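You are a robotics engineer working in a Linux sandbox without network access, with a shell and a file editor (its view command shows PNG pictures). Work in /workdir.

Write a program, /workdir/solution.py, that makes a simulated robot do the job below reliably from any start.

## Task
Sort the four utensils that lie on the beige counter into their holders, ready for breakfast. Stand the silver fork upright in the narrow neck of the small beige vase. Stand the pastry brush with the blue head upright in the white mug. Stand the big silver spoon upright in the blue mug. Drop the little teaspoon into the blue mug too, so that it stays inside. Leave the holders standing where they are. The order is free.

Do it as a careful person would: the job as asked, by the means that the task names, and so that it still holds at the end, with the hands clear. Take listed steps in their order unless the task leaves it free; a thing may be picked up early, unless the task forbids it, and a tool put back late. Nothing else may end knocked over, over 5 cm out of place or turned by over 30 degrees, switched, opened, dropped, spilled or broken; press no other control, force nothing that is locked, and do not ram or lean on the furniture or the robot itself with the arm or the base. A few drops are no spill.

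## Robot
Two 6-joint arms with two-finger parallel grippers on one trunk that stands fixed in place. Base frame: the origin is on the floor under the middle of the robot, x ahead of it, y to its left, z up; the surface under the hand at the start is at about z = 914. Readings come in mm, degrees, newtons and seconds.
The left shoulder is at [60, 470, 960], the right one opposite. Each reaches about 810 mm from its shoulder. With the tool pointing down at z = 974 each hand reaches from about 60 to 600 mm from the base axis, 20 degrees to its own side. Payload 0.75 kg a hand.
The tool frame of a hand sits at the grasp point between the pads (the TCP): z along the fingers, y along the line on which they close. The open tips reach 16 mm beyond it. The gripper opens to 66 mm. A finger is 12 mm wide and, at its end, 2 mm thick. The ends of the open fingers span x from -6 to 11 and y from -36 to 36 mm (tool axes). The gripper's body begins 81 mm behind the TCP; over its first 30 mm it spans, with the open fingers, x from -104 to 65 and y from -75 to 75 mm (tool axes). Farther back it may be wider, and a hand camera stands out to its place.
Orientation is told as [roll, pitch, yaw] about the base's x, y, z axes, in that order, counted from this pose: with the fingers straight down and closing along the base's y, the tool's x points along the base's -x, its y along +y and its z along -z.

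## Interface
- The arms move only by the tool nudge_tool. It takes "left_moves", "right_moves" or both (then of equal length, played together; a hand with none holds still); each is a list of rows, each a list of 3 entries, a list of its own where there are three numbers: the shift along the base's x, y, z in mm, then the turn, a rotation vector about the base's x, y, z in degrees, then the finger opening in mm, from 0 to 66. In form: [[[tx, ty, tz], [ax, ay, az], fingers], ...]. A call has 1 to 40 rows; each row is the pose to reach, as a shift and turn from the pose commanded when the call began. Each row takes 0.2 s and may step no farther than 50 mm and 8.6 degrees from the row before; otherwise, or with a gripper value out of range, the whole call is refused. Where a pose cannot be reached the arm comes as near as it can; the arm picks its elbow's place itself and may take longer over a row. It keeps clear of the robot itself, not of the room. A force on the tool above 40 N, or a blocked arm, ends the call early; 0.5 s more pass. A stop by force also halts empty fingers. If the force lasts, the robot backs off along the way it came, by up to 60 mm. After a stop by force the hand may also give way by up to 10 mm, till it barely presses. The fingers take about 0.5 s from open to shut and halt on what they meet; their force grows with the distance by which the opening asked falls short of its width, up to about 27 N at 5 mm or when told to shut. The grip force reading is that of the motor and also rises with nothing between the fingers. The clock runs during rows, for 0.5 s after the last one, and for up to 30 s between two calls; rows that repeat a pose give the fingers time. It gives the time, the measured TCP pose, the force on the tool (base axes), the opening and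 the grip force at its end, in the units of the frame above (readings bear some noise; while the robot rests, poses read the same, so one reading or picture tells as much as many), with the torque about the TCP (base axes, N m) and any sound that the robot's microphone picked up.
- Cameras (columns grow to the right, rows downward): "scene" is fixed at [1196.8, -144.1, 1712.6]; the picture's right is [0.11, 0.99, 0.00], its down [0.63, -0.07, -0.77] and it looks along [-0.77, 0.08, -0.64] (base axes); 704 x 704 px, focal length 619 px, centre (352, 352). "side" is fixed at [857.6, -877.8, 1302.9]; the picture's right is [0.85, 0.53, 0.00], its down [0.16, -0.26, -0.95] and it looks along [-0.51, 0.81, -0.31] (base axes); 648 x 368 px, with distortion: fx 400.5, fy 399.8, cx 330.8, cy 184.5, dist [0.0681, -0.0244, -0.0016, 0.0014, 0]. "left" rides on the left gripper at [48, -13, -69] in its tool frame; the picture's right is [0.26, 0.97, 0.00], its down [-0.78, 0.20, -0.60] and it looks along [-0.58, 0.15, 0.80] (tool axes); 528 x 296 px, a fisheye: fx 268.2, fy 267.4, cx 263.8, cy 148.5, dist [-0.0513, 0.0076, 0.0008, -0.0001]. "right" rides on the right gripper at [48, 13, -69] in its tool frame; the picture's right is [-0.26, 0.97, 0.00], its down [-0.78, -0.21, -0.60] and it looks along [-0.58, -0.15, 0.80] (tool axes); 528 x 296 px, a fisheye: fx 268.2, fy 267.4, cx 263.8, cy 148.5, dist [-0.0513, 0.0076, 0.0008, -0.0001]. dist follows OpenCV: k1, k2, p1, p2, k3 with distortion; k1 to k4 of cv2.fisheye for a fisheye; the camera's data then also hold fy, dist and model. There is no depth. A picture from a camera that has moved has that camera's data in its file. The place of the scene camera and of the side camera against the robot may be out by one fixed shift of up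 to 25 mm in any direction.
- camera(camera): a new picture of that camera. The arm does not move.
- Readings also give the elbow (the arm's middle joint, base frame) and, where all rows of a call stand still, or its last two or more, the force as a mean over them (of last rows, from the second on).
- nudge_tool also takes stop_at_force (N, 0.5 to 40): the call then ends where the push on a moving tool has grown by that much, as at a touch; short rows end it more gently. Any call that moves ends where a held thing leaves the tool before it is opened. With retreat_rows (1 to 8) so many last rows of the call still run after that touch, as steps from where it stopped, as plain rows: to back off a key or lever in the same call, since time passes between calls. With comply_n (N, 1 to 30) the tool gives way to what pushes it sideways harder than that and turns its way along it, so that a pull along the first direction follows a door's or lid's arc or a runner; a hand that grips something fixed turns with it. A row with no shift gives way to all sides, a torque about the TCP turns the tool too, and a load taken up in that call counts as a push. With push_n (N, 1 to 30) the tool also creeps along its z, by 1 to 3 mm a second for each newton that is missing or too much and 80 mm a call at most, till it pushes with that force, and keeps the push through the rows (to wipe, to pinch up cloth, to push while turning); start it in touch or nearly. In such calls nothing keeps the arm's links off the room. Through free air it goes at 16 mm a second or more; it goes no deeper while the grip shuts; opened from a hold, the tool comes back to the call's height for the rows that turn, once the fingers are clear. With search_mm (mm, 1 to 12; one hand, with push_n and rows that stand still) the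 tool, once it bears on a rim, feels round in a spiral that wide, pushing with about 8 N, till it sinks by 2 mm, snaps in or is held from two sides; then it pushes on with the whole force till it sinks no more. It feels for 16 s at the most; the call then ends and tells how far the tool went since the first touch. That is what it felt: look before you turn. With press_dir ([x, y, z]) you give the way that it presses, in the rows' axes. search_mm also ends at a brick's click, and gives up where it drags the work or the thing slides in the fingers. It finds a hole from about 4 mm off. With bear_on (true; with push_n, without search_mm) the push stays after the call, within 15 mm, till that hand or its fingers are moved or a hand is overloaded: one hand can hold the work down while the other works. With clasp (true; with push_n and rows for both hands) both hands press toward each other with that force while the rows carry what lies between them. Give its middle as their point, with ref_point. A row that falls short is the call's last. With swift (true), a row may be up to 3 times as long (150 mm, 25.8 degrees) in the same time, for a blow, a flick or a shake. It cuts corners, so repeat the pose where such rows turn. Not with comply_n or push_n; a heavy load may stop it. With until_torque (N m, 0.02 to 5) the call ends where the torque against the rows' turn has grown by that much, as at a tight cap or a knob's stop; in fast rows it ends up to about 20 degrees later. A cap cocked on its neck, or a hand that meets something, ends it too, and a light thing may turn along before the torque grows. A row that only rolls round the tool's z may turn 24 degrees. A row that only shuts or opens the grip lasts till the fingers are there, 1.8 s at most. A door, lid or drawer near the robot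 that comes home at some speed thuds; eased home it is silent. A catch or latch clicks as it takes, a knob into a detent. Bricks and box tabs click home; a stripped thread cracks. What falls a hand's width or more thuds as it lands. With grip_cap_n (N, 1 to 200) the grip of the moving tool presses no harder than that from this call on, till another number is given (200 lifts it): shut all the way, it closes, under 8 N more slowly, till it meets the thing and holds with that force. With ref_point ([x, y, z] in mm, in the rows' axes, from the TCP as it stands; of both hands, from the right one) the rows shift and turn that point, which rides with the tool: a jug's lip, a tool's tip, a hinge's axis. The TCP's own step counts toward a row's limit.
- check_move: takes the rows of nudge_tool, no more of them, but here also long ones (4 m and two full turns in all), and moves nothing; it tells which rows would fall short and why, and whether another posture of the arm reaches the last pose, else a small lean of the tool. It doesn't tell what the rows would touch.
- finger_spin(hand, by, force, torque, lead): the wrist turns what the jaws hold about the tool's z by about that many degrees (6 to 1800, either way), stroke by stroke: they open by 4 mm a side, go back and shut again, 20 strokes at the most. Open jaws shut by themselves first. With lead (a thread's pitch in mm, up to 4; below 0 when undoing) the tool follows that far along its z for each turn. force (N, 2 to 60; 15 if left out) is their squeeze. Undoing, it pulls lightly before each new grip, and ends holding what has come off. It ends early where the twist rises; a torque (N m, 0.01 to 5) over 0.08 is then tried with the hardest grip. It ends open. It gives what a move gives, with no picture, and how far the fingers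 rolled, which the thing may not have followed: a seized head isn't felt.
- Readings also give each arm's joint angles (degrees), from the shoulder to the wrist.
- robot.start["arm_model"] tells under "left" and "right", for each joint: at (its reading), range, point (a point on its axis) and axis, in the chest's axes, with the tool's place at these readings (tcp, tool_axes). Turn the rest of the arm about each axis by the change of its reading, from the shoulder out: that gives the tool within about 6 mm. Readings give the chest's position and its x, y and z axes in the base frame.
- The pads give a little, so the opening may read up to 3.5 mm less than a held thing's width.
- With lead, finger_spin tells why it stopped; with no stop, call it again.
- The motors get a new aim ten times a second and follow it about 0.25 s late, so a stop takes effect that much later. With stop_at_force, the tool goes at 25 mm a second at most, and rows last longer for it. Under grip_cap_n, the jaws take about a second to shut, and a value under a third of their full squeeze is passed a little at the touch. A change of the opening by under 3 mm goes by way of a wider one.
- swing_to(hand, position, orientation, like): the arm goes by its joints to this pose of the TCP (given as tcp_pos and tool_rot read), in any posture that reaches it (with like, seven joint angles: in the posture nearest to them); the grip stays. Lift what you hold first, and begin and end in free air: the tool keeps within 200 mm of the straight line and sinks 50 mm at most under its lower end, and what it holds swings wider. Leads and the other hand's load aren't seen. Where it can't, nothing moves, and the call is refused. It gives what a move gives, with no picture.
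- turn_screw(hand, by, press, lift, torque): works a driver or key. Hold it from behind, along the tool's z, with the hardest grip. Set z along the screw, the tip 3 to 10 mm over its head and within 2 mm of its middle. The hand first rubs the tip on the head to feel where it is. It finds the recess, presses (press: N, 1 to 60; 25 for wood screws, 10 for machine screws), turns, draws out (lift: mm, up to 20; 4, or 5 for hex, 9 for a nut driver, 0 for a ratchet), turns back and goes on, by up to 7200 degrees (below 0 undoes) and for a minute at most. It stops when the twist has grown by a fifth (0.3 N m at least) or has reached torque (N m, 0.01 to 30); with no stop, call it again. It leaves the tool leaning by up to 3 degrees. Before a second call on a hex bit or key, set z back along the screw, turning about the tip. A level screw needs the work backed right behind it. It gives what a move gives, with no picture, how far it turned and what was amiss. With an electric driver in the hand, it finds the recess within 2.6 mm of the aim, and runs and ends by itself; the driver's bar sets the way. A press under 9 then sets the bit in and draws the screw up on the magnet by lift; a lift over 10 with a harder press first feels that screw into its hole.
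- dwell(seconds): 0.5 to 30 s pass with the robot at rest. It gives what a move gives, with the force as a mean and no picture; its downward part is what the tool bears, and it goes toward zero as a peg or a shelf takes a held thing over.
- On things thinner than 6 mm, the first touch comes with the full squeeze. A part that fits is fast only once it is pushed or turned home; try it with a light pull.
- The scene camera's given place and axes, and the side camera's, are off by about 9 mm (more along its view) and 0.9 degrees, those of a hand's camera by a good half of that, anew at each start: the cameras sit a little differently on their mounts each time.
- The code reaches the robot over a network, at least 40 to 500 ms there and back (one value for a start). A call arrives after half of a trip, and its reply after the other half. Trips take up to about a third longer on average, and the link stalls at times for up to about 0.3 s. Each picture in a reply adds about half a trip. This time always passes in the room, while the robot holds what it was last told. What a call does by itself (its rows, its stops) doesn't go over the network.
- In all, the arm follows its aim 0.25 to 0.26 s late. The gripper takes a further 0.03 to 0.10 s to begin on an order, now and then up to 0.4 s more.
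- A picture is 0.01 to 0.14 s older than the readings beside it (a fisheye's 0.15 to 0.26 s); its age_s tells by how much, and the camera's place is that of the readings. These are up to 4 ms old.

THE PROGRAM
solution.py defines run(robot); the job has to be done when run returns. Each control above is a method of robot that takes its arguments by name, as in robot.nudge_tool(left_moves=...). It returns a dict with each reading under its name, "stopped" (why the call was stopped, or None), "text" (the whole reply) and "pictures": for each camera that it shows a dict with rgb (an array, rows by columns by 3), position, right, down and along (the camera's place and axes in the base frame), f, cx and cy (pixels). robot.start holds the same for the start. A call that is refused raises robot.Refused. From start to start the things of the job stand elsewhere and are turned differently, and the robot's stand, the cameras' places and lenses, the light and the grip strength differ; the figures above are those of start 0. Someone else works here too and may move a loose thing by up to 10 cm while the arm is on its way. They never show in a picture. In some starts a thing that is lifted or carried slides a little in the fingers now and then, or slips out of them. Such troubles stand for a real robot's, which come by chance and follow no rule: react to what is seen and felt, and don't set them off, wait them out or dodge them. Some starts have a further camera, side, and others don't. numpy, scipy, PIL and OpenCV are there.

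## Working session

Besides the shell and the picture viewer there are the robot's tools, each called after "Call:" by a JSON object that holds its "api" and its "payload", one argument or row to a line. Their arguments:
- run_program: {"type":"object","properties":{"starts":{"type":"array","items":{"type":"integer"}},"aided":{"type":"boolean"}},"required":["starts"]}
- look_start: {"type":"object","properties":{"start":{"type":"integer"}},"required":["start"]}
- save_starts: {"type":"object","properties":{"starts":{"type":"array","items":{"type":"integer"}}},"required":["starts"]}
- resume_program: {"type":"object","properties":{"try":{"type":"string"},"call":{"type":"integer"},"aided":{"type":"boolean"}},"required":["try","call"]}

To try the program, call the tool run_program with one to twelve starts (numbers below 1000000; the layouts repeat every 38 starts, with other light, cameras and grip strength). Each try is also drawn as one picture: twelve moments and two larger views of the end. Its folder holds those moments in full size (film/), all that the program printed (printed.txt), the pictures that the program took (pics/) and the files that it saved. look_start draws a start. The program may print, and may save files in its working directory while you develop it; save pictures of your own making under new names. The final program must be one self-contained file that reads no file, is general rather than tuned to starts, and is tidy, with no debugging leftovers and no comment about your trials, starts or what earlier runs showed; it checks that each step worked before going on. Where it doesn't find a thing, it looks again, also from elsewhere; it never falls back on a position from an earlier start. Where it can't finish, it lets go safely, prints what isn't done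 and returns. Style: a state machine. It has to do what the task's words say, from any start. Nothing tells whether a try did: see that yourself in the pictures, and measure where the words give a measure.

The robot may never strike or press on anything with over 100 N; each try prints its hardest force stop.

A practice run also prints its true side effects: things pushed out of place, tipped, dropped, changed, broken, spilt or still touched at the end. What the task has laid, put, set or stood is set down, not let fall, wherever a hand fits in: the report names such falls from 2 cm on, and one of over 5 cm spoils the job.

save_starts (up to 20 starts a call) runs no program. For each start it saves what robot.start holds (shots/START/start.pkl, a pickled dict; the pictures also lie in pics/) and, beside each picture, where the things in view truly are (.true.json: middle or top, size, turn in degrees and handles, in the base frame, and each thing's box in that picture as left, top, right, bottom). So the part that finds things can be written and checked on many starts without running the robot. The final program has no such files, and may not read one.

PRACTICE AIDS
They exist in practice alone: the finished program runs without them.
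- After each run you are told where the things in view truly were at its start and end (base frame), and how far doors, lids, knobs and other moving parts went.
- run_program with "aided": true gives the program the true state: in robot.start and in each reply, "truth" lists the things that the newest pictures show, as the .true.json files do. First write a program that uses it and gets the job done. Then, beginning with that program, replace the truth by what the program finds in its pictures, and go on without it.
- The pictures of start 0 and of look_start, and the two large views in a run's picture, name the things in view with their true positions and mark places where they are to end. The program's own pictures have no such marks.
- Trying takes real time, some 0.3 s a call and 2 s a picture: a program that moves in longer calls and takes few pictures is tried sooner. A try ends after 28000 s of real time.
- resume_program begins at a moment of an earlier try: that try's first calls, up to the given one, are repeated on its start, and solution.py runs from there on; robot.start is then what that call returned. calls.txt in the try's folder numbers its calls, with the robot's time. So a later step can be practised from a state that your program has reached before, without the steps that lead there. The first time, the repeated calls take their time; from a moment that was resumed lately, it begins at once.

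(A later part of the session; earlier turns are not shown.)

View /workdir/tmp/m.png

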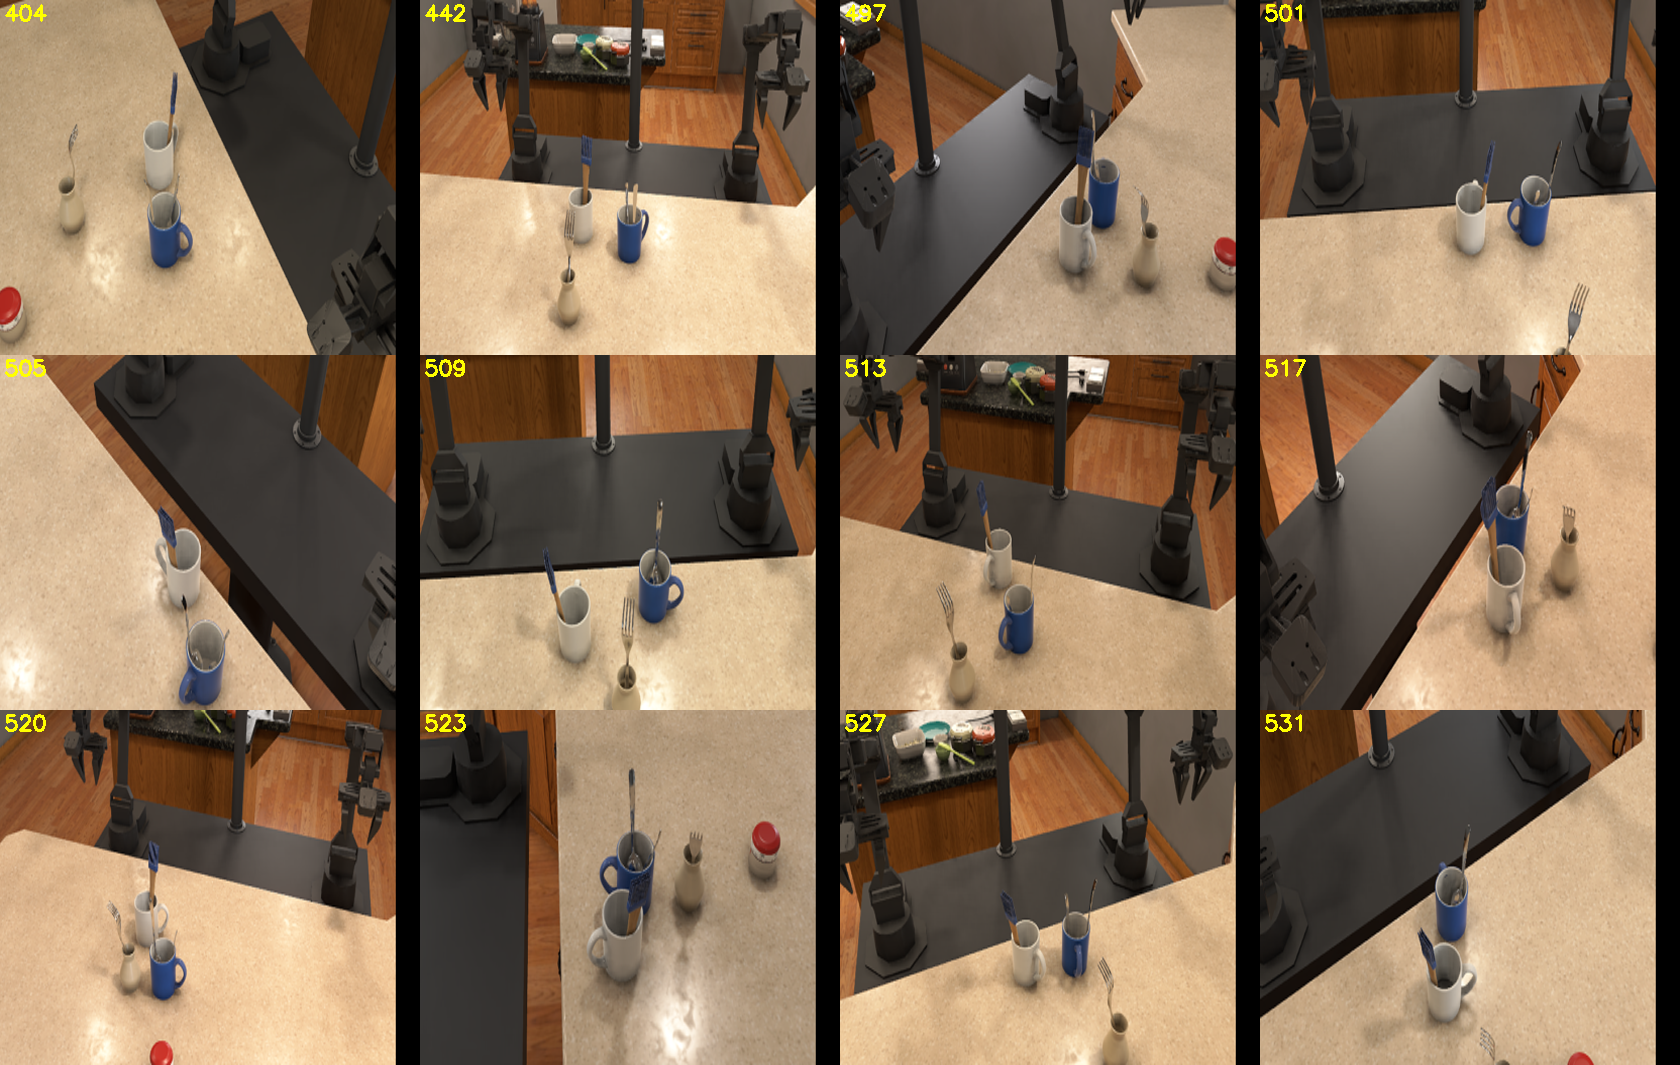

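Call:
{"api": "run_program", "payload": {
  "starts": [532,533,534,536,537,538,540,541,542,544,545,546]
}}

```text
start 532: the program ran to its end; ended at 722 s after 316 calls; force stops 1, the hardest at 40 N; side effects: none; picture: runs/041_start532/film.png
truly, at the start (base frame, mm): spoon middle [590.0, 141.0, 923.0], turned 173.0 degrees; mug middle [430.0, 31.0, 961.0], turned 27.0 degrees; fork middle [513.0, -432.0, 925.0], turned 77.0 degrees; small vase middle [688.0, -122.0, 959.0], turned -78.0 degrees; pastry brush middle [571.0, -205.0, 920.0], turned -179.0 degrees; mug middle [552.0, -118.0, 961.0], turned 3.0 degrees; teaspoon middle [459.0, 263.0, 921.0], turned 40.0 degrees
truly, at the end (base frame, mm): spoon middle [497.0, 653.0, 924.0], turned 59.0 degrees; mug middle [430.0, 31.0, 961.0], turned 27.0 degrees; fork middle [678.0, -137.0, 1009.0], turned -123.0 degrees; small vase middle [688.0, -122.0, 959.0], turned -78.0 degrees; pastry brush middle [530.0, -84.0, 1023.0], turned 99.0 degrees; mug middle [553.0, -116.0, 961.0], turned 1.0 degrees; teaspoon middle [419.0, 50.0, 988.0], turned -106.0 degrees; cutlery drawer middle [486.0, 422.0, 751.0], slid to 0.0 (shut 0.0, open 380.0)
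truly, parts that move: dial turns from 0 (shut) to 355 (open) degrees: 0 at the start, 0 to 0 on the way, 0 at the end; utensil drawer slides from 0 (shut) to 380 (open) mm: 0 at the start, 0 to 0 on the way, 0 at the end; cutlery drawer slides from 0 (shut) to 380 (open) mm: 0 at the start, 0 to 0 on the way, 0 at the end
Interrupted in aim: stopped in row 8 (right hand): the held thing left the tool; the commanded pose is now the measured one
Interrupted in hand_over: a pose is out of reach
Interrupted in grasp: stopped in row 1 (left hand): the force on the tool passed its limit at 40 N (the readings are from after the stop); the commanded pose is now the measured one
Interrupted in carry: stopped in row 10 (left hand): the held thing left the tool; the commanded pose is now the measured one
Not done: the spoon is not seen in the blue mug.

start 533: the program ran to its end; ended at 497 s after 233 calls; force stops 0; side effects: none; picture: runs/041_start533/film.png
truly, at the start (base frame, mm): spoon middle [450.0, 253.0, 923.0], turned 0.0 degrees; mug middle [435.0, 164.0, 961.0], turned 11.0 degrees; fork middle [441.0, -253.0, 925.0], turned -153.0 degrees; small vase middle [613.0, 125.0, 959.0], turned -29.0 degrees; pastry brush middle [574.0, -80.0, 920.0], turned 170.0 degrees; mug middle [328.0, -65.0, 961.0], turned -73.0 degrees; teaspoon middle [496.0, 446.0, 921.0], turned -27.0 degrees
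truly, at the end (base frame, mm): spoon middle [411.0, 189.0, 1013.0], turned -72.0 degrees; mug middle [435.0, 164.0, 961.0], turned 11.0 degrees; fork middle [612.0, 106.0, 1008.0], turned -93.0 degrees; small vase middle [613.0, 125.0, 959.0], turned -29.0 degrees; pastry brush middle [307.0, -20.0, 1024.0], turned 123.0 degrees; mug middle [328.0, -65.0, 961.0], turned -73.0 degrees; teaspoon middle [442.0, 151.0, 987.0], turned -172.0 degrees; cutlery drawer middle [486.0, 472.0, 751.0], slid to 0.0 (shut 0.0, open 380.0); towel drawer middle [486.0, -543.0, 751.0], slid to 0.0 (shut 0.0, open 380.0)
truly, parts that move: dial turns from 0 (shut) to 355 (open) degrees: 0 at the start, 0 to 0 on the way, 0 at the end; utensil drawer slides from 0 (shut) to 380 (open) mm: 0 at the start, 0 to 0 on the way, 0 at the end; cutlery drawer slides from 0 (shut) to 380 (open) mm: 0 at the start, 0 to 0 on the way, 0 at the end; towel drawer slides from 0 (shut) to 380 (open) mm: 0 at the start, 0 to 0 on the way, 0 at the end
Interrupted in grasp: stopped in row 7 (left hand): the held thing left the tool; the commanded pose is now the measured one

start 534: the program ran to its end; ended at 478 s after 217 calls; force stops 0; side effects: none; picture: runs/041_start534/film.png
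truly, at the start (base frame, mm): spoon middle [643.0, 269.0, 923.0], turned 164.0 degrees; mug middle [493.0, 98.0, 961.0], turned -67.0 degrees; fork middle [429.0, -290.0, 925.0], turned -110.0 degrees; small vase middle [615.0, 122.0, 959.0], turned 148.0 degrees; pastry brush middle [609.0, -154.0, 920.0], turned 169.0 degrees; mug middle [422.0, -61.0, 961.0], turned 162.0 degrees; teaspoon middle [487.0, 350.0, 921.0], turned -118.0 degrees
truly, at the end (base frame, mm): spoon middle [491.0, 145.0, 1013.0], turned -99.0 degrees; mug middle [493.0, 98.0, 961.0], turned -67.0 degrees; fork middle [623.0, 105.0, 1009.0], turned -85.0 degrees; small vase middle [615.0, 122.0, 959.0], turned 148.0 degrees; pastry brush middle [434.0, -35.0, 1024.0], turned 103.0 degrees; mug middle [422.0, -61.0, 961.0], turned 162.0 degrees; teaspoon middle [460.0, 105.0, 989.0], turned 19.0 degrees
truly, parts that move: dial turns from 0 (shut) to 355 (open) degrees: 0 at the start, 0 to 0 on the way, 0 at the end; utensil drawer slides from 0 (shut) to 380 (open) mm: 0 at the start, 0 to 0 on the way, 0 at the end; cutlery drawer slides from 0 (shut) to 380 (open) mm: 0 at the start, 0 to 0 on the way, 0 at the end

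start 536: the program ran to its end; ended at 650 s after 282 calls; force stops 1, the hardest at 40 N; side effects: none; picture: runs/041_start536/film.png
truly, at the start (base frame, mm): spoon middle [459.0, 200.0, 923.0], turned -17.0 degrees; mug middle [512.0, 80.0, 961.0], turned 0.0 degrees; fork middle [496.0, -272.0, 925.0], turned -35.0 degrees; small vase middle [666.0, 62.0, 959.0], turned 153.0 degrees; pastry brush middle [550.0, -149.0, 920.0], turned 5.0 degrees; mug middle [521.0, -38.0, 961.0], turned -90.0 degrees; teaspoon middle [537.0, 372.0, 921.0], turned 104.0 degrees
truly, at the end (base frame, mm): spoon middle [488.0, 110.0, 1013.0], turned -82.0 degrees; mug middle [512.0, 80.0, 961.0], turned 0.0 degrees; fork middle [659.0, 76.0, 1011.0], turned 112.0 degrees; small vase middle [666.0, 62.0, 959.0], turned 153.0 degrees; pastry brush middle [488.0, -17.0, 1024.0], turned -178.0 degrees; mug middle [521.0, -38.0, 961.0], turned -90.0 degrees; teaspoon middle [504.0, 53.0, 989.0], turned 99.0 degrees
truly, parts that move: dial turns from 0 (shut) to 355 (open) degrees: 0 at the start, 0 to 0 on the way, 0 at the end
Interrupted in grasp: stopped in row 6 (right hand): the held thing left the tool; the commanded pose is now the measured one
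Interrupted in grasp: stopped in row 1 (right hand): the force on the tool passed its limit at 40 N (the readings are from after the stop); the commanded pose is now the measured one

start 537: the program ran to its end; ended at 385 s after 188 calls; force stops 0; side effects: none; picture: runs/041_start537/film.png
truly, at the start (base frame, mm): spoon middle [427.0, 148.0, 923.0], turned 5.0 degrees; mug middle [447.0, 64.0, 961.0], turned -1.0 degrees; fork middle [449.0, -303.0, 925.0], turned 45.0 degrees; small vase middle [617.0, 21.0, 959.0], turned -6.0 degrees; pastry brush middle [438.0, -170.0, 920.0], turned 0.0 degrees; mug middle [394.0, -71.0, 961.0], turned 94.0 degrees; teaspoon middle [439.0, 351.0, 921.0], turned -58.0 degrees
truly, at the end (base frame, mm): spoon middle [430.0, 94.0, 1013.0], turned -90.0 degrees; mug middle [447.0, 64.0, 961.0], turned -1.0 degrees; fork middle [611.0, 4.0, 1015.0], turned -162.0 degrees; small vase middle [617.0, 21.0, 959.0], turned -6.0 degrees; pastry brush middle [364.0, -76.0, 1023.0], turned 159.0 degrees; mug middle [394.0, -71.0, 961.0], turned 94.0 degrees; teaspoon middle [452.0, 59.0, 986.0], turned -161.0 degrees
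truly, parts that move: dial turns from 0 (shut) to 355 (open) degrees: 0 at the start, 0 to 0 on the way, 0 at the end; utensil drawer slides from 0 (shut) to 380 (open) mm: 0 at the start, 0 to 0 on the way, 0 at the end; cutlery drawer slides from 0 (shut) to 380 (open) mm: 0 at the start, 0 to 0 on the way, 0 at the end

start 538: the program ran to its end; ended at 624 s after 297 calls; force stops 0; side effects: none; picture: runs/041_start538/film.png
truly, at the start (base frame, mm): spoon middle [450.0, 183.0, 923.0], turned 0.0 degrees; mug middle [425.0, 104.0, 961.0], turned -173.0 degrees; fork middle [368.0, -300.0, 925.0], turned 87.0 degrees; small vase middle [536.0, -53.0, 959.0], turned -50.0 degrees; pastry brush middle [458.0, -292.0, 920.0], turned 80.0 degrees; mug middle [364.0, -25.0, 961.0], turned -147.0 degrees; teaspoon middle [406.0, 293.0, 921.0], turned 53.0 degrees
truly, at the end (base frame, mm): spoon middle [440.0, 136.0, 1013.0], turned -82.0 degrees; mug middle [425.0, 104.0, 961.0], turned -173.0 degrees; fork middle [540.0, -72.0, 1008.0], turned -79.0 degrees; small vase middle [536.0, -53.0, 959.0], turned -50.0 degrees; pastry brush middle [392.0, -44.0, 1023.0], turned -74.0 degrees; mug middle [364.0, -25.0, 961.0], turned -147.0 degrees; teaspoon middle [438.0, 79.0, 989.0], turned 83.0 degrees
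truly, parts that move: dial turns from 0 (shut) to 355 (open) degrees: 0 at the start, 0 to 0 on the way, 0 at the end; utensil drawer slides from 0 (shut) to 380 (open) mm: 0 at the start, 0 to 0 on the way, 0 at the end; cutlery drawer slides from 0 (shut) to 380 (open) mm: 0 at the start, 0 to 0 on the way, 0 at the end
Interrupted in recover: stopped in row 2 (right hand): the held thing left the tool; the commanded pose is now the measured one
Interrupted in grasp: stopped in row 9 (right hand): the held thing left the tool; the commanded pose is now the measured one
Interrupted in carry: stopped in row 7 (left hand): the held thing left the tool; the commanded pose is now the measured one

start 540: the program ran to its end; ended at 360 s after 193 calls; force stops 0; side effects: none; picture: runs/041_start540/film.png
truly, at the start (base frame, mm): spoon middle [594.0, 186.0, 923.0], turned 3.0 degrees; mug middle [412.0, 96.0, 961.0], turned -173.0 degrees; fork middle [417.0, -257.0, 925.0], turned -54.0 degrees; small vase middle [590.0, -2.0, 959.0], turned 46.0 degrees; pastry brush middle [500.0, -134.0, 920.0], turned 0.0 degrees; mug middle [447.0, -54.0, 961.0], turned 8.0 degrees; teaspoon middle [476.0, 349.0, 921.0], turned -60.0 degrees
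truly, at the end (base frame, mm): spoon middle [430.0, 128.0, 1013.0], turned -88.0 degrees; mug middle [412.0, 96.0, 961.0], turned -172.0 degrees; fork middle [578.0, -17.0, 1013.0], turned -126.0 degrees; small vase middle [590.0, -2.0, 959.0], turned 46.0 degrees; pastry brush middle [399.0, -42.0, 1024.0], turned 159.0 degrees; mug middle [447.0, -54.0, 961.0], turned 8.0 degrees; teaspoon middle [431.0, 70.0, 990.0], turned 82.0 degrees
truly, parts that move: dial turns from 0 (shut) to 355 (open) degrees: 0 at the start, 0 to 0 on the way, 0 at the end; utensil drawer slides from 0 (shut) to 380 (open) mm: 0 at the start, 0 to 0 on the way, 0 at the end; towel drawer slides from 0 (shut) to 380 (open) mm: 0 at the start, 0 to 0 on the way, 0 at the end; cutlery drawer slides from 0 (shut) to 380 (open) mm: 0 at the start, 0 to 0 on the way, 0 at the end

start 541: the program ran to its end; ended at 397 s after 198 calls; force stops 0; side effects: none; picture: runs/041_start541/film.png
truly, at the start (base frame, mm): spoon middle [604.0, 272.0, 923.0], turned 6.0 degrees; mug middle [515.0, 147.0, 961.0], turned 172.0 degrees; fork middle [557.0, -291.0, 925.0], turned 61.0 degrees; small vase middle [674.0, 134.0, 959.0], turned -59.0 degrees; pastry brush middle [457.0, -51.0, 920.0], turned 174.0 degrees; mug middle [541.0, 40.0, 961.0], turned 180.0 degrees; teaspoon middle [606.0, 470.0, 921.0], turned 28.0 degrees
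truly, at the end (base frame, mm): spoon middle [533.0, 174.0, 1013.0], turned -87.0 degrees; mug middle [515.0, 147.0, 961.0], turned 172.0 degrees; fork middle [661.0, 142.0, 1011.0], turned 130.0 degrees; small vase middle [674.0, 134.0, 959.0], turned -59.0 degrees; pastry brush middle [553.0, 7.0, 1023.0], turned -98.0 degrees; mug middle [541.0, 40.0, 961.0], turned 180.0 degrees; teaspoon middle [555.0, 131.0, 987.0], turned 176.0 degrees
truly, parts that move: dial turns from 0 (shut) to 355 (open) degrees: 0 at the start, 0 to 0 on the way, 0 at the end

start 542: the program ran to its end; ended at 420 s after 197 calls; force stops 0; side effects: none; picture: runs/041_start542/film.png
truly, at the start (base frame, mm): spoon middle [450.0, 104.0, 923.0], turned 0.0 degrees; mug middle [537.0, -56.0, 961.0], turned -144.0 degrees; fork middle [566.0, -305.0, 925.0], turned 76.0 degrees; small vase middle [670.0, -155.0, 959.0], turned 165.0 degrees; pastry brush middle [371.0, -228.0, 920.0], turned -166.0 degrees; mug middle [313.0, -120.0, 961.0], turned -170.0 degrees; teaspoon middle [395.0, 207.0, 921.0], turned 26.0 degrees
truly, at the end (base frame, mm): spoon middle [548.0, -15.0, 1013.0], turned -83.0 degrees; mug middle [537.0, -56.0, 961.0], turned -144.0 degrees; fork middle [664.0, -173.0, 1009.0], turned -107.0 degrees; small vase middle [670.0, -155.0, 959.0], turned 165.0 degrees; pastry brush middle [332.0, -151.0, 1023.0], turned -89.0 degrees; mug middle [313.0, -120.0, 961.0], turned -170.0 degrees; teaspoon middle [545.0, -71.0, 989.0], turned 57.0 degrees; towel drawer middle [486.0, -493.0, 751.0], slid to 0.0 (shut 0.0, open 380.0); cutlery drawer middle [486.0, 522.0, 751.0], slid to 0.0 (shut 0.0, open 380.0)
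truly, parts that move: dial turns from 0 (shut) to 355 (open) degrees: 0 at the start, 0 to 0 on the way, 0 at the end; towel drawer slides from 0 (shut) to 380 (open) mm: 0 at the start, 0 to 0 on the way, 0 at the end; utensil drawer slides from 0 (shut) to 380 (open) mm: 0 at the start, 0 to 0 on the way, 0 at the end; cutlery drawer slides from 0 (shut) to 380 (open) mm: 0 at the start, 0 to 0 on the way, 0 at the end

start 544: the program ran to its end; ended at 375 s after 188 calls; force stops 0; side effects: none; picture: runs/041_start544/film.png
truly, at the start (base frame, mm): spoon middle [501.0, 164.0, 923.0], turned 0.0 degrees; mug middle [363.0, 74.0, 961.0], turned -170.0 degrees; fork middle [488.0, -375.0, 925.0], turned -85.0 degrees; small vase middle [520.0, 15.0, 959.0], turned 109.0 degrees; pastry brush middle [393.0, -201.0, 920.0], turned 25.0 degrees; mug middle [394.0, -45.0, 961.0], turned -163.0 degrees; teaspoon middle [482.0, 300.0, 921.0], turned -144.0 degrees
truly, at the end (base frame, mm): spoon middle [394.0, 104.0, 1013.0], turned -114.0 degrees; mug middle [363.0, 74.0, 961.0], turned -170.0 degrees; fork middle [519.0, -4.0, 1008.0], turned -94.0 degrees; small vase middle [520.0, 15.0, 959.0], turned 109.0 degrees; pastry brush middle [422.0, -71.0, 1023.0], turned -63.0 degrees; mug middle [394.0, -45.0, 961.0], turned -163.0 degrees; teaspoon middle [358.0, 62.0, 988.0], turned 30.0 degrees
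truly, parts that move: dial turns from 0 (shut) to 355 (open) degrees: 0 at the start, 0 to 0 on the way, 0 at the end; utensil drawer slides from 0 (shut) to 380 (open) mm: 0 at the start, 0 to 0 on the way, 0 at the end; cutlery drawer slides from 0 (shut) to 380 (open) mm: 0 at the start, 0 to 0 on the way, 0 at the end

start 545: the program ran to its end; ended at 542 s after 263 calls; force stops 0; side effects: none; picture: runs/041_start545/film.png
truly, at the start (base frame, mm): spoon middle [597.0, 236.0, 923.0], turned 146.0 degrees; mug middle [440.0, 83.0, 961.0], turned -177.0 degrees; fork middle [533.0, -224.0, 925.0], turned -24.0 degrees; small vase middle [630.0, 22.0, 959.0], turned 117.0 degrees; pastry brush middle [558.0, -94.0, 920.0], turned -163.0 degrees; mug middle [378.0, -76.0, 961.0], turned 119.0 degrees; teaspoon middle [349.0, 418.0, 921.0], turned -99.0 degrees
truly, at the end (base frame, mm): spoon middle [464.0, 114.0, 1014.0], turned -101.0 degrees; mug middle [440.0, 83.0, 961.0], turned -177.0 degrees; fork middle [623.0, 5.0, 1008.0], turned -119.0 degrees; small vase middle [630.0, 22.0, 959.0], turned 117.0 degrees; pastry brush middle [404.0, -120.0, 1023.0], turned -63.0 degrees; mug middle [378.0, -76.0, 961.0], turned 119.0 degrees; teaspoon middle [482.0, 75.0, 987.0], turned -173.0 degrees; cutlery drawer middle [486.0, 422.0, 751.0], slid to 0.0 (shut 0.0, open 380.0)
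truly, parts that move: dial turns from 0 (shut) to 355 (open) degrees: 0 at the start, 0 to 0 on the way, 0 at the end; utensil drawer slides from 0 (shut) to 380 (open) mm: 0 at the start, 0 to 0 on the way, 0 at the end; cutlery drawer slides from 0 (shut) to 380 (open) mm: 0 at the start, 0 to 0 on the way, 0 at the end
Interrupted in hand_over: a pose is out of reach
Interrupted in hand_over: a pose is out of reach

start 546: the program ran to its end; ended at 463 s after 196 calls; force stops 0; side effects: none; picture: runs/041_start546/film.png
truly, at the start (base frame, mm): spoon middle [466.0, 139.0, 923.0], turned 179.0 degrees; mug middle [408.0, 37.0, 961.0], turned 136.0 degrees; fork middle [404.0, -304.0, 925.0], turned -48.0 degrees; small vase middle [577.0, 14.0, 959.0], turned -114.0 degrees; pastry brush middle [418.0, -170.0, 920.0], turned 0.0 degrees; mug middle [441.0, -92.0, 961.0], turned 7.0 degrees; teaspoon middle [490.0, 226.0, 921.0], turned 176.0 degrees
truly, at the end (base frame, mm): spoon middle [393.0, 13.0, 1013.0], turned 20.0 degrees; mug middle [408.0, 37.0, 961.0], turned 136.0 degrees; fork middle [573.0, -5.0, 1012.0], turned -102.0 degrees; small vase middle [577.0, 14.0, 959.0], turned -114.0 degrees; pastry brush middle [423.0, -62.0, 1024.0], turned 93.0 degrees; mug middle [441.0, -92.0, 961.0], turned 7.0 degrees; teaspoon middle [435.0, 49.0, 988.0], turned -121.0 degrees
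truly, parts that move: dial turns from 0 (shut) to 355 (open) degrees: 0 at the start, 0 to 0 on the way, 0 at the end; utensil drawer slides from 0 (shut) to 380 (open) mm: 0 at the start, 0 to 0 on the way, 0 at the end
```

Call:
{"api": "run_program", "payload": {
  "starts": [548,549,550,552,553,554,557,559,560,562,563,564]
}}

```text
start 548: the program ran to its end; ended at 392 s after 217 calls; force stops 0; side effects: none; picture: runs/042_start548/film.png
truly, at the start (base frame, mm): spoon middle [476.0, 75.0, 923.0], turned -163.0 degrees; mug middle [462.0, -25.0, 961.0], turned 180.0 degrees; fork middle [435.0, -424.0, 925.0], turned 176.0 degrees; small vase middle [609.0, -128.0, 959.0], turned 175.0 degrees; pastry brush middle [410.0, -258.0, 920.0], turned 11.0 degrees; mug middle [497.0, -134.0, 961.0], turned 172.0 degrees; teaspoon middle [508.0, 244.0, 921.0], turned 87.0 degrees
truly, at the end (base frame, mm): spoon middle [482.0, 5.0, 1014.0], turned -91.0 degrees; mug middle [462.0, -25.0, 961.0], turned 180.0 degrees; fork middle [606.0, -147.0, 1015.0], turned -90.0 degrees; small vase middle [609.0, -128.0, 959.0], turned 175.0 degrees; pastry brush middle [516.0, -169.0, 1023.0], turned -86.0 degrees; mug middle [497.0, -134.0, 961.0], turned 172.0 degrees; teaspoon middle [495.0, -47.0, 987.0], turned 154.0 degrees
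truly, parts that move: dial turns from 0 (shut) to 355 (open) degrees: 0 at the start, 0 to 0 on the way, 0 at the end; utensil drawer slides from 0 (shut) to 380 (open) mm: 0 at the start, 0 to 0 on the way, 0 at the end; cutlery drawer slides from 0 (shut) to 380 (open) mm: 0 at the start, 0 to 0 on the way, 0 at the end; towel drawer slides from 0 (shut) to 380 (open) mm: 0 at the start, 0 to 0 on the way, 0 at the end

start 549: the program ran to its end; ended at 356 s after 183 calls; force stops 0; side effects: none; picture: runs/042_start549/film.png
truly, at the start (base frame, mm): spoon middle [475.0, 326.0, 923.0], turned -75.0 degrees; mug middle [354.0, 135.0, 961.0], turned -160.0 degrees; fork middle [372.0, -303.0, 925.0], turned -42.0 degrees; small vase middle [631.0, 34.0, 959.0], turned -32.0 degrees; pastry brush middle [407.0, -77.0, 920.0], turned -179.0 degrees; mug middle [412.0, 1.0, 961.0], turned 180.0 degrees; teaspoon middle [556.0, 342.0, 921.0], turned -91.0 degrees
truly, at the end (base frame, mm): spoon middle [377.0, 171.0, 1014.0], turned -94.0 degrees; mug middle [354.0, 135.0, 961.0], turned -160.0 degrees; fork middle [620.0, 18.0, 1008.0], turned -121.0 degrees; small vase middle [631.0, 34.0, 959.0], turned -32.0 degrees; pastry brush middle [432.0, -32.0, 1023.0], turned -83.0 degrees; mug middle [412.0, 1.0, 961.0], turned 180.0 degrees; teaspoon middle [348.0, 127.0, 988.0], turned 31.0 degrees
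truly, parts that move: dial turns from 0 (shut) to 355 (open) degrees: 0 at the start, 0 to 0 on the way, 0 at the end; towel drawer slides from 0 (shut) to 380 (open) mm: 0 at the start, 0 to 0 on the way, 0 at the end; utensil drawer slides from 0 (shut) to 380 (open) mm: 0 at the start, 0 to 0 on the way, 0 at the end; cutlery drawer slides from 0 (shut) to 380 (open) mm: 0 at the start, 0 to 0 on the way, 0 at the end

start 550: the program ran to its end; ended at 458 s after 225 calls; force stops 0; side effects: none; picture: runs/042_start550/film.png
truly, at the start (base frame, mm): spoon middle [414.0, 192.0, 923.0], turned -175.0 degrees; mug middle [520.0, 101.0, 961.0], turned -13.0 degrees; fork middle [509.0, -311.0, 925.0], turned 130.0 degrees; small vase middle [604.0, -13.0, 959.0], turned -7.0 degrees; pastry brush middle [624.0, -151.0, 920.0], turned -162.0 degrees; mug middle [388.0, -119.0, 961.0], turned -124.0 degrees; teaspoon middle [551.0, 335.0, 921.0], turned 133.0 degrees
truly, at the end (base frame, mm): spoon middle [477.0, 90.0, 1014.0], turned 28.0 degrees; mug middle [520.0, 101.0, 961.0], turned -13.0 degrees; fork middle [599.0, -32.0, 1014.0], turned -119.0 degrees; small vase middle [604.0, -13.0, 959.0], turned -7.0 degrees; pastry brush middle [383.0, -75.0, 1024.0], turned 112.0 degrees; mug middle [388.0, -119.0, 961.0], turned -123.0 degrees; teaspoon middle [514.0, 130.0, 988.0], turned -113.0 degrees
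truly, parts that move: dial turns from 0 (shut) to 355 (open) degrees: 0 at the start, 0 to 0 on the way, 0 at the end; utensil drawer slides from 0 (shut) to 380 (open) mm: 0 at the start, 0 to 0 on the way, 0 at the end; towel drawer slides from 0 (shut) to 380 (open) mm: 0 at the start, 0 to 0 on the way, 0 at the end
Interrupted in grasp: stopped in row 9 (left hand): the held thing left the tool; the commanded pose is now the measured one

start 552: the program ran to its end; ended at 385 s after 215 calls; force stops 0; side effects: none; picture: runs/042_start552/film.png
truly, at the start (base frame, mm): spoon middle [527.0, 142.0, 923.0], turned -11.0 degrees; mug middle [315.0, 104.0, 961.0], turned 177.0 degrees; fork middle [585.0, -311.0, 925.0], turned 173.0 degrees; small vase middle [576.0, -128.0, 959.0], turned 142.0 degrees; pastry brush middle [414.0, -168.0, 920.0], turned -167.0 degrees; mug middle [408.0, -42.0, 961.0], turned 22.0 degrees; teaspoon middle [473.0, 345.0, 921.0], turned -142.0 degrees; cutlery drawer middle [486.0, 472.0, 751.0], slid to 0.0 (shut 0.0, open 380.0)
truly, at the end (base frame, mm): spoon middle [337.0, 133.0, 1013.0], turned -100.0 degrees; mug middle [315.0, 104.0, 961.0], turned 178.0 degrees; fork middle [577.0, -148.0, 1013.0], turned -93.0 degrees; small vase middle [576.0, -128.0, 959.0], turned 142.0 degrees; pastry brush middle [397.0, -82.0, 1023.0], turned -81.0 degrees; mug middle [408.0, -42.0, 961.0], turned 23.0 degrees; teaspoon middle [356.0, 87.0, 988.0], turned 178.0 degrees; cutlery drawer middle [486.0, 472.0, 751.0], slid to 0.0 (shut 0.0, open 380.0)
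truly, parts that move: cutlery drawer slides from 0 (shut) to 380 (open) mm: 0 at the start, 0 to 0 on the way, 0 at the end; dial turns from 0 (shut) to 355 (open) degrees: 0 at the start, 0 to 0 on the way, 0 at the end; utensil drawer slides from 0 (shut) to 380 (open) mm: 0 at the start, 0 to 0 on the way, 0 at the end; towel drawer slides from 0 (shut) to 380 (open) mm: 0 at the start, 0 to 0 on the way, 0 at the end

start 553: the program ran to its end; ended at 402 s after 203 calls; force stops 0; side effects: none; picture: runs/042_start553/film.png
truly, at the start (base frame, mm): spoon middle [447.0, 184.0, 923.0], turned -2.0 degrees; mug middle [426.0, 67.0, 961.0], turned -172.0 degrees; fork middle [341.0, -300.0, 925.0], turned -130.0 degrees; small vase middle [652.0, -94.0, 959.0], turned 93.0 degrees; pastry brush middle [450.0, -171.0, 920.0], turned 0.0 degrees; mug middle [485.0, -69.0, 961.0], turned 122.0 degrees; teaspoon middle [452.0, 276.0, 921.0], turned -29.0 degrees
truly, at the end (base frame, mm): spoon middle [441.0, 100.0, 1014.0], turned -82.0 degrees; mug middle [426.0, 67.0, 961.0], turned -172.0 degrees; fork middle [643.0, -111.0, 1008.0], turned -119.0 degrees; small vase middle [652.0, -94.0, 959.0], turned 93.0 degrees; pastry brush middle [461.0, -77.0, 1023.0], turned 171.0 degrees; mug middle [485.0, -69.0, 961.0], turned 122.0 degrees; teaspoon middle [465.0, 53.0, 988.0], turned 154.0 degrees
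truly, parts that move: dial turns from 0 (shut) to 355 (open) degrees: 0 at the start, 0 to 0 on the way, 0 at the end; utensil drawer slides from 0 (shut) to 380 (open) mm: 0 at the start, 0 to 0 on the way, 0 at the end; cutlery drawer slides from 0 (shut) to 380 (open) mm: 0 at the start, 0 to 0 on the way, 0 at the end

start 554: the program ran to its end; ended at 429 s after 224 calls; force stops 1, the hardest at 40 N; side effects: none; picture: runs/042_start554/film.png
truly, at the start (base frame, mm): spoon middle [507.0, 164.0, 923.0], turned 73.0 degrees; mug middle [320.0, -14.0, 961.0], turned 178.0 degrees; fork middle [379.0, -404.0, 925.0], turned -41.0 degrees; small vase middle [467.0, -10.0, 959.0], turned 174.0 degrees; pastry brush middle [361.0, -201.0, 920.0], turned 169.0 degrees; mug middle [348.0, -110.0, 961.0], turned 180.0 degrees; teaspoon middle [393.0, 243.0, 921.0], turned 51.0 degrees
truly, at the end (base frame, mm): spoon middle [354.0, 10.0, 1013.0], turned -128.0 degrees; mug middle [320.0, -14.0, 961.0], turned 178.0 degrees; fork middle [468.0, -29.0, 1008.0], turned -92.0 degrees; small vase middle [467.0, -10.0, 959.0], turned 174.0 degrees; pastry brush middle [358.0, -78.0, 1024.0], turned 103.0 degrees; mug middle [348.0, -110.0, 961.0], turned -180.0 degrees; teaspoon middle [332.0, -42.0, 990.0], turned 55.0 degrees; cutlery drawer middle [486.0, 422.0, 751.0], slid to 0.0 (shut 0.0, open 380.0)
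truly, parts that move: dial turns from 0 (shut) to 355 (open) degrees: 0 at the start, 0 to 0 on the way, 0 at the end; utensil drawer slides from 0 (shut) to 380 (open) mm: 0 at the start, 0 to 0 on the way, 0 at the end; cutlery drawer slides from 0 (shut) to 380 (open) mm: 0 at the start, 0 to 0 on the way, 0 at the end
Interrupted in grasp: stopped in row 1 (right hand): the force on the tool passed its limit at 40 N (the readings are from after the stop); the commanded pose is now the measured one

start 557: the program ran to its end; ended at 421 s after 186 calls; force stops 0; side effects: none; picture: runs/042_start557/film.png
truly, at the start (base frame, mm): spoon middle [461.0, 217.0, 923.0], turned -43.0 degrees; mug middle [291.0, 153.0, 961.0], turned -86.0 degrees; fork middle [386.0, -167.0, 925.0], turned -148.0 degrees; small vase middle [613.0, -2.0, 959.0], turned 140.0 degrees; pastry brush middle [440.0, -60.0, 920.0], turned -4.0 degrees; mug middle [473.0, 54.0, 961.0], turned -39.0 degrees; teaspoon middle [476.0, 422.0, 921.0], turned -73.0 degrees; dial middle [680.0, 200.0, 962.0], turned to 0.0 degrees (shut 0.0, open 355.0)
truly, at the end (base frame, mm): spoon middle [301.0, 199.0, 1014.0], turned -111.0 degrees; mug middle [291.0, 153.0, 961.0], turned -86.0 degrees; fork middle [603.0, -19.0, 1013.0], turned -121.0 degrees; small vase middle [613.0, -2.0, 959.0], turned 140.0 degrees; pastry brush middle [431.0, 48.0, 1024.0], turned -150.0 degrees; mug middle [473.0, 54.0, 961.0], turned -39.0 degrees; teaspoon middle [305.0, 150.0, 987.0], turned 153.0 degrees
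truly, parts that move: dial turns from 0 (shut) to 355 (open) degrees: 0 at the start, 0 to 0 on the way, 0 at the end; utensil drawer slides from 0 (shut) to 380 (open) mm: 0 at the start, 0 to 0 on the way, 0 at the end

start 559: the program ran to its end; ended at 395 s after 207 calls; force stops 0; side effects: none; picture: runs/042_start559/film.png
truly, at the start (base frame, mm): spoon middle [469.0, 214.0, 923.0], turned 177.0 degrees; mug middle [621.0, -16.0, 961.0], turned -12.0 degrees; fork middle [555.0, -419.0, 925.0], turned 132.0 degrees; small vase middle [680.0, -118.0, 959.0], turned -105.0 degrees; pastry brush middle [384.0, -285.0, 920.0], turned -94.0 degrees; mug middle [407.0, -37.0, 961.0], turned 21.0 degrees; teaspoon middle [624.0, 187.0, 921.0], turned 89.0 degrees
truly, at the end (base frame, mm): spoon middle [592.0, 16.0, 1013.0], turned -70.0 degrees; mug middle [621.0, -16.0, 961.0], turned -12.0 degrees; fork middle [668.0, -133.0, 1015.0], turned -128.0 degrees; small vase middle [680.0, -118.0, 959.0], turned -105.0 degrees; pastry brush middle [356.0, -44.0, 1022.0], turned -178.0 degrees; mug middle [407.0, -37.0, 961.0], turned 21.0 degrees; teaspoon middle [608.0, -41.0, 989.0], turned 92.0 degrees
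truly, parts that move: dial turns from 0 (shut) to 355 (open) degrees: 0 at the start, 0 to 0 on the way, 0 at the end; utensil drawer slides from 0 (shut) to 380 (open) mm: 0 at the start, 0 to 0 on the way, 0 at the end

start 560: the program ran to its end; ended at 635 s after 270 calls; force stops 0; side effects: none; picture: runs/042_start560/film.png
truly, at the start (base frame, mm): spoon middle [471.0, 180.0, 923.0], turned 81.0 degrees; mug middle [454.0, 10.0, 961.0], turned 180.0 degrees; fork middle [555.0, -350.0, 925.0], turned 125.0 degrees; small vase middle [624.0, 40.0, 959.0], turned 46.0 degrees; pastry brush middle [492.0, -220.0, 920.0], turned 0.0 degrees; mug middle [454.0, -117.0, 961.0], turned 140.0 degrees; teaspoon middle [395.0, 304.0, 921.0], turned 86.0 degrees
truly, at the end (base frame, mm): spoon middle [479.0, 40.0, 1013.0], turned -101.0 degrees; mug middle [454.0, 10.0, 961.0], turned 180.0 degrees; fork middle [614.0, 23.0, 1012.0], turned -116.0 degrees; small vase middle [624.0, 40.0, 959.0], turned 46.0 degrees; pastry brush middle [476.0, -160.0, 1024.0], turned -80.0 degrees; mug middle [454.0, -117.0, 961.0], turned 140.0 degrees; teaspoon middle [497.0, 2.0, 987.0], turned -163.0 degrees; cutlery drawer middle [486.0, 422.0, 751.0], slid to 0.0 (shut 0.0, open 380.0)
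truly, parts that move: dial turns from 0 (shut) to 355 (open) degrees: 0 at the start, 0 to 0 on the way, 0 at the end; utensil drawer slides from 0 (shut) to 380 (open) mm: 0 at the start, 0 to 0 on the way, 0 at the end; cutlery drawer slides from 0 (shut) to 380 (open) mm: 0 at the start, 0 to 0 on the way, 0 at the end
Interrupted in grasp: stopped in row 9 (left hand): the held thing left the tool; the commanded pose is now the measured one
Interrupted in grasp: stopped in row 1 (left hand): the held thing left the tool; the commanded pose is now the measured one

start 562: the program ran to its end; ended at 443 s after 236 calls; force stops 0; side effects: none; picture: runs/042_start562/film.png
truly, at the start (base frame, mm): spoon middle [355.0, 97.0, 923.0], turned -179.0 degrees; mug middle [412.0, 21.0, 961.0], turned 180.0 degrees; fork middle [462.0, -336.0, 925.0], turned 65.0 degrees; small vase middle [590.0, -42.0, 959.0], turned -162.0 degrees; pastry brush middle [477.0, -195.0, 920.0], turned 171.0 degrees; mug middle [391.0, -83.0, 961.0], turned 173.0 degrees; teaspoon middle [592.0, 208.0, 921.0], turned 50.0 degrees
truly, at the end (base frame, mm): spoon middle [414.0, 47.0, 1013.0], turned -64.0 degrees; mug middle [412.0, 21.0, 961.0], turned 180.0 degrees; fork middle [584.0, -60.0, 1014.0], turned -113.0 degrees; small vase middle [590.0, -42.0, 959.0], turned -162.0 degrees; pastry brush middle [411.0, -119.0, 1023.0], turned -89.0 degrees; mug middle [391.0, -83.0, 961.0], turned 173.0 degrees; teaspoon middle [456.0, 15.0, 987.0], turned 170.0 degrees; towel drawer middle [486.0, -393.0, 751.0], slid to 0.0 (shut 0.0, open 380.0)
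truly, parts that move: dial turns from 0 (shut) to 355 (open) degrees: 0 at the start, 0 to 0 on the way, 0 at the end; towel drawer slides from 0 (shut) to 380 (open) mm: 0 at the start, 0 to 0 on the way, 0 at the end; utensil drawer slides from 0 (shut) to 380 (open) mm: 0 at the start, 0 to 0 on the way, 0 at the end

start 563: the program ran to its end; ended at 495 s after 233 calls; force stops 0; side effects: none; picture: runs/042_start563/film.png
truly, at the start (base frame, mm): spoon middle [599.0, 188.0, 923.0], turned 12.0 degrees; mug middle [462.0, 76.0, 961.0], turned 180.0 degrees; fork middle [457.0, -322.0, 925.0], turned -123.0 degrees; small vase middle [579.0, -4.0, 959.0], turned -33.0 degrees; pastry brush middle [374.0, -115.0, 920.0], turned -106.0 degrees; mug middle [474.0, -50.0, 961.0], turned -92.0 degrees; teaspoon middle [531.0, 325.0, 921.0], turned -8.0 degrees
truly, at the end (base frame, mm): spoon middle [489.0, 105.0, 1013.0], turned -111.0 degrees; mug middle [462.0, 76.0, 961.0], turned 180.0 degrees; fork middle [566.0, -13.0, 1010.0], turned -147.0 degrees; small vase middle [579.0, -4.0, 959.0], turned -33.0 degrees; pastry brush middle [442.0, -43.0, 1023.0], turned -154.0 degrees; mug middle [474.0, -50.0, 961.0], turned -91.0 degrees; teaspoon middle [476.0, 50.0, 987.0], turned 80.0 degrees
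truly, parts that move: dial turns from 0 (shut) to 355 (open) degrees: 0 at the start, 0 to 0 on the way, 0 at the end; utensil drawer slides from 0 (shut) to 380 (open) mm: 0 at the start, 0 to 0 on the way, 0 at the end

start 564: the program ran to its end; ended at 511 s after 269 calls; force stops 0; side effects: none; picture: runs/042_start564/film.png
truly, at the start (base frame, mm): spoon middle [508.0, 357.0, 923.0], turned -154.0 degrees; mug middle [481.0, 116.0, 961.0], turned -46.0 degrees; fork middle [584.0, -309.0, 925.0], turned -39.0 degrees; small vase middle [704.0, 149.0, 959.0], turned -25.0 degrees; pastry brush middle [546.0, -124.0, 920.0], turned 180.0 degrees; mug middle [520.0, -18.0, 961.0], turned 165.0 degrees; teaspoon middle [671.0, 330.0, 921.0], turned 91.0 degrees; towel drawer middle [486.0, -493.0, 751.0], slid to 0.0 (shut 0.0, open 380.0)
truly, at the end (base frame, mm): spoon middle [441.0, 115.0, 1013.0], turned 35.0 degrees; mug middle [481.0, 116.0, 961.0], turned -45.0 degrees; fork middle [698.0, 165.0, 1010.0], turned 111.0 degrees; small vase middle [704.0, 149.0, 959.0], turned -25.0 degrees; pastry brush middle [530.0, -54.0, 1024.0], turned -105.0 degrees; mug middle [520.0, -18.0, 961.0], turned 165.0 degrees; teaspoon middle [481.0, 152.0, 987.0], turned -120.0 degrees; towel drawer middle [486.0, -493.0, 751.0], slid to 0.0 (shut 0.0, open 380.0); cutlery drawer middle [486.0, 522.0, 751.0], slid to 0.0 (shut 0.0, open 380.0)
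truly, parts that move: towel drawer slides from 0 (shut) to 380 (open) mm: 0 at the start, 0 to 0 on the way, 0 at the end; dial turns from 0 (shut) to 355 (open) degrees: 0 at the start, 0 to 0 on the way, 0 at the end; utensil drawer slides from 0 (shut) to 380 (open) mm: 0 at the start, 0 to 0 on the way, 0 at the end; cutlery drawer slides from 0 (shut) to 380 (open) mm: 0 at the start, 0 to 0 on the way, 0 at the end
```

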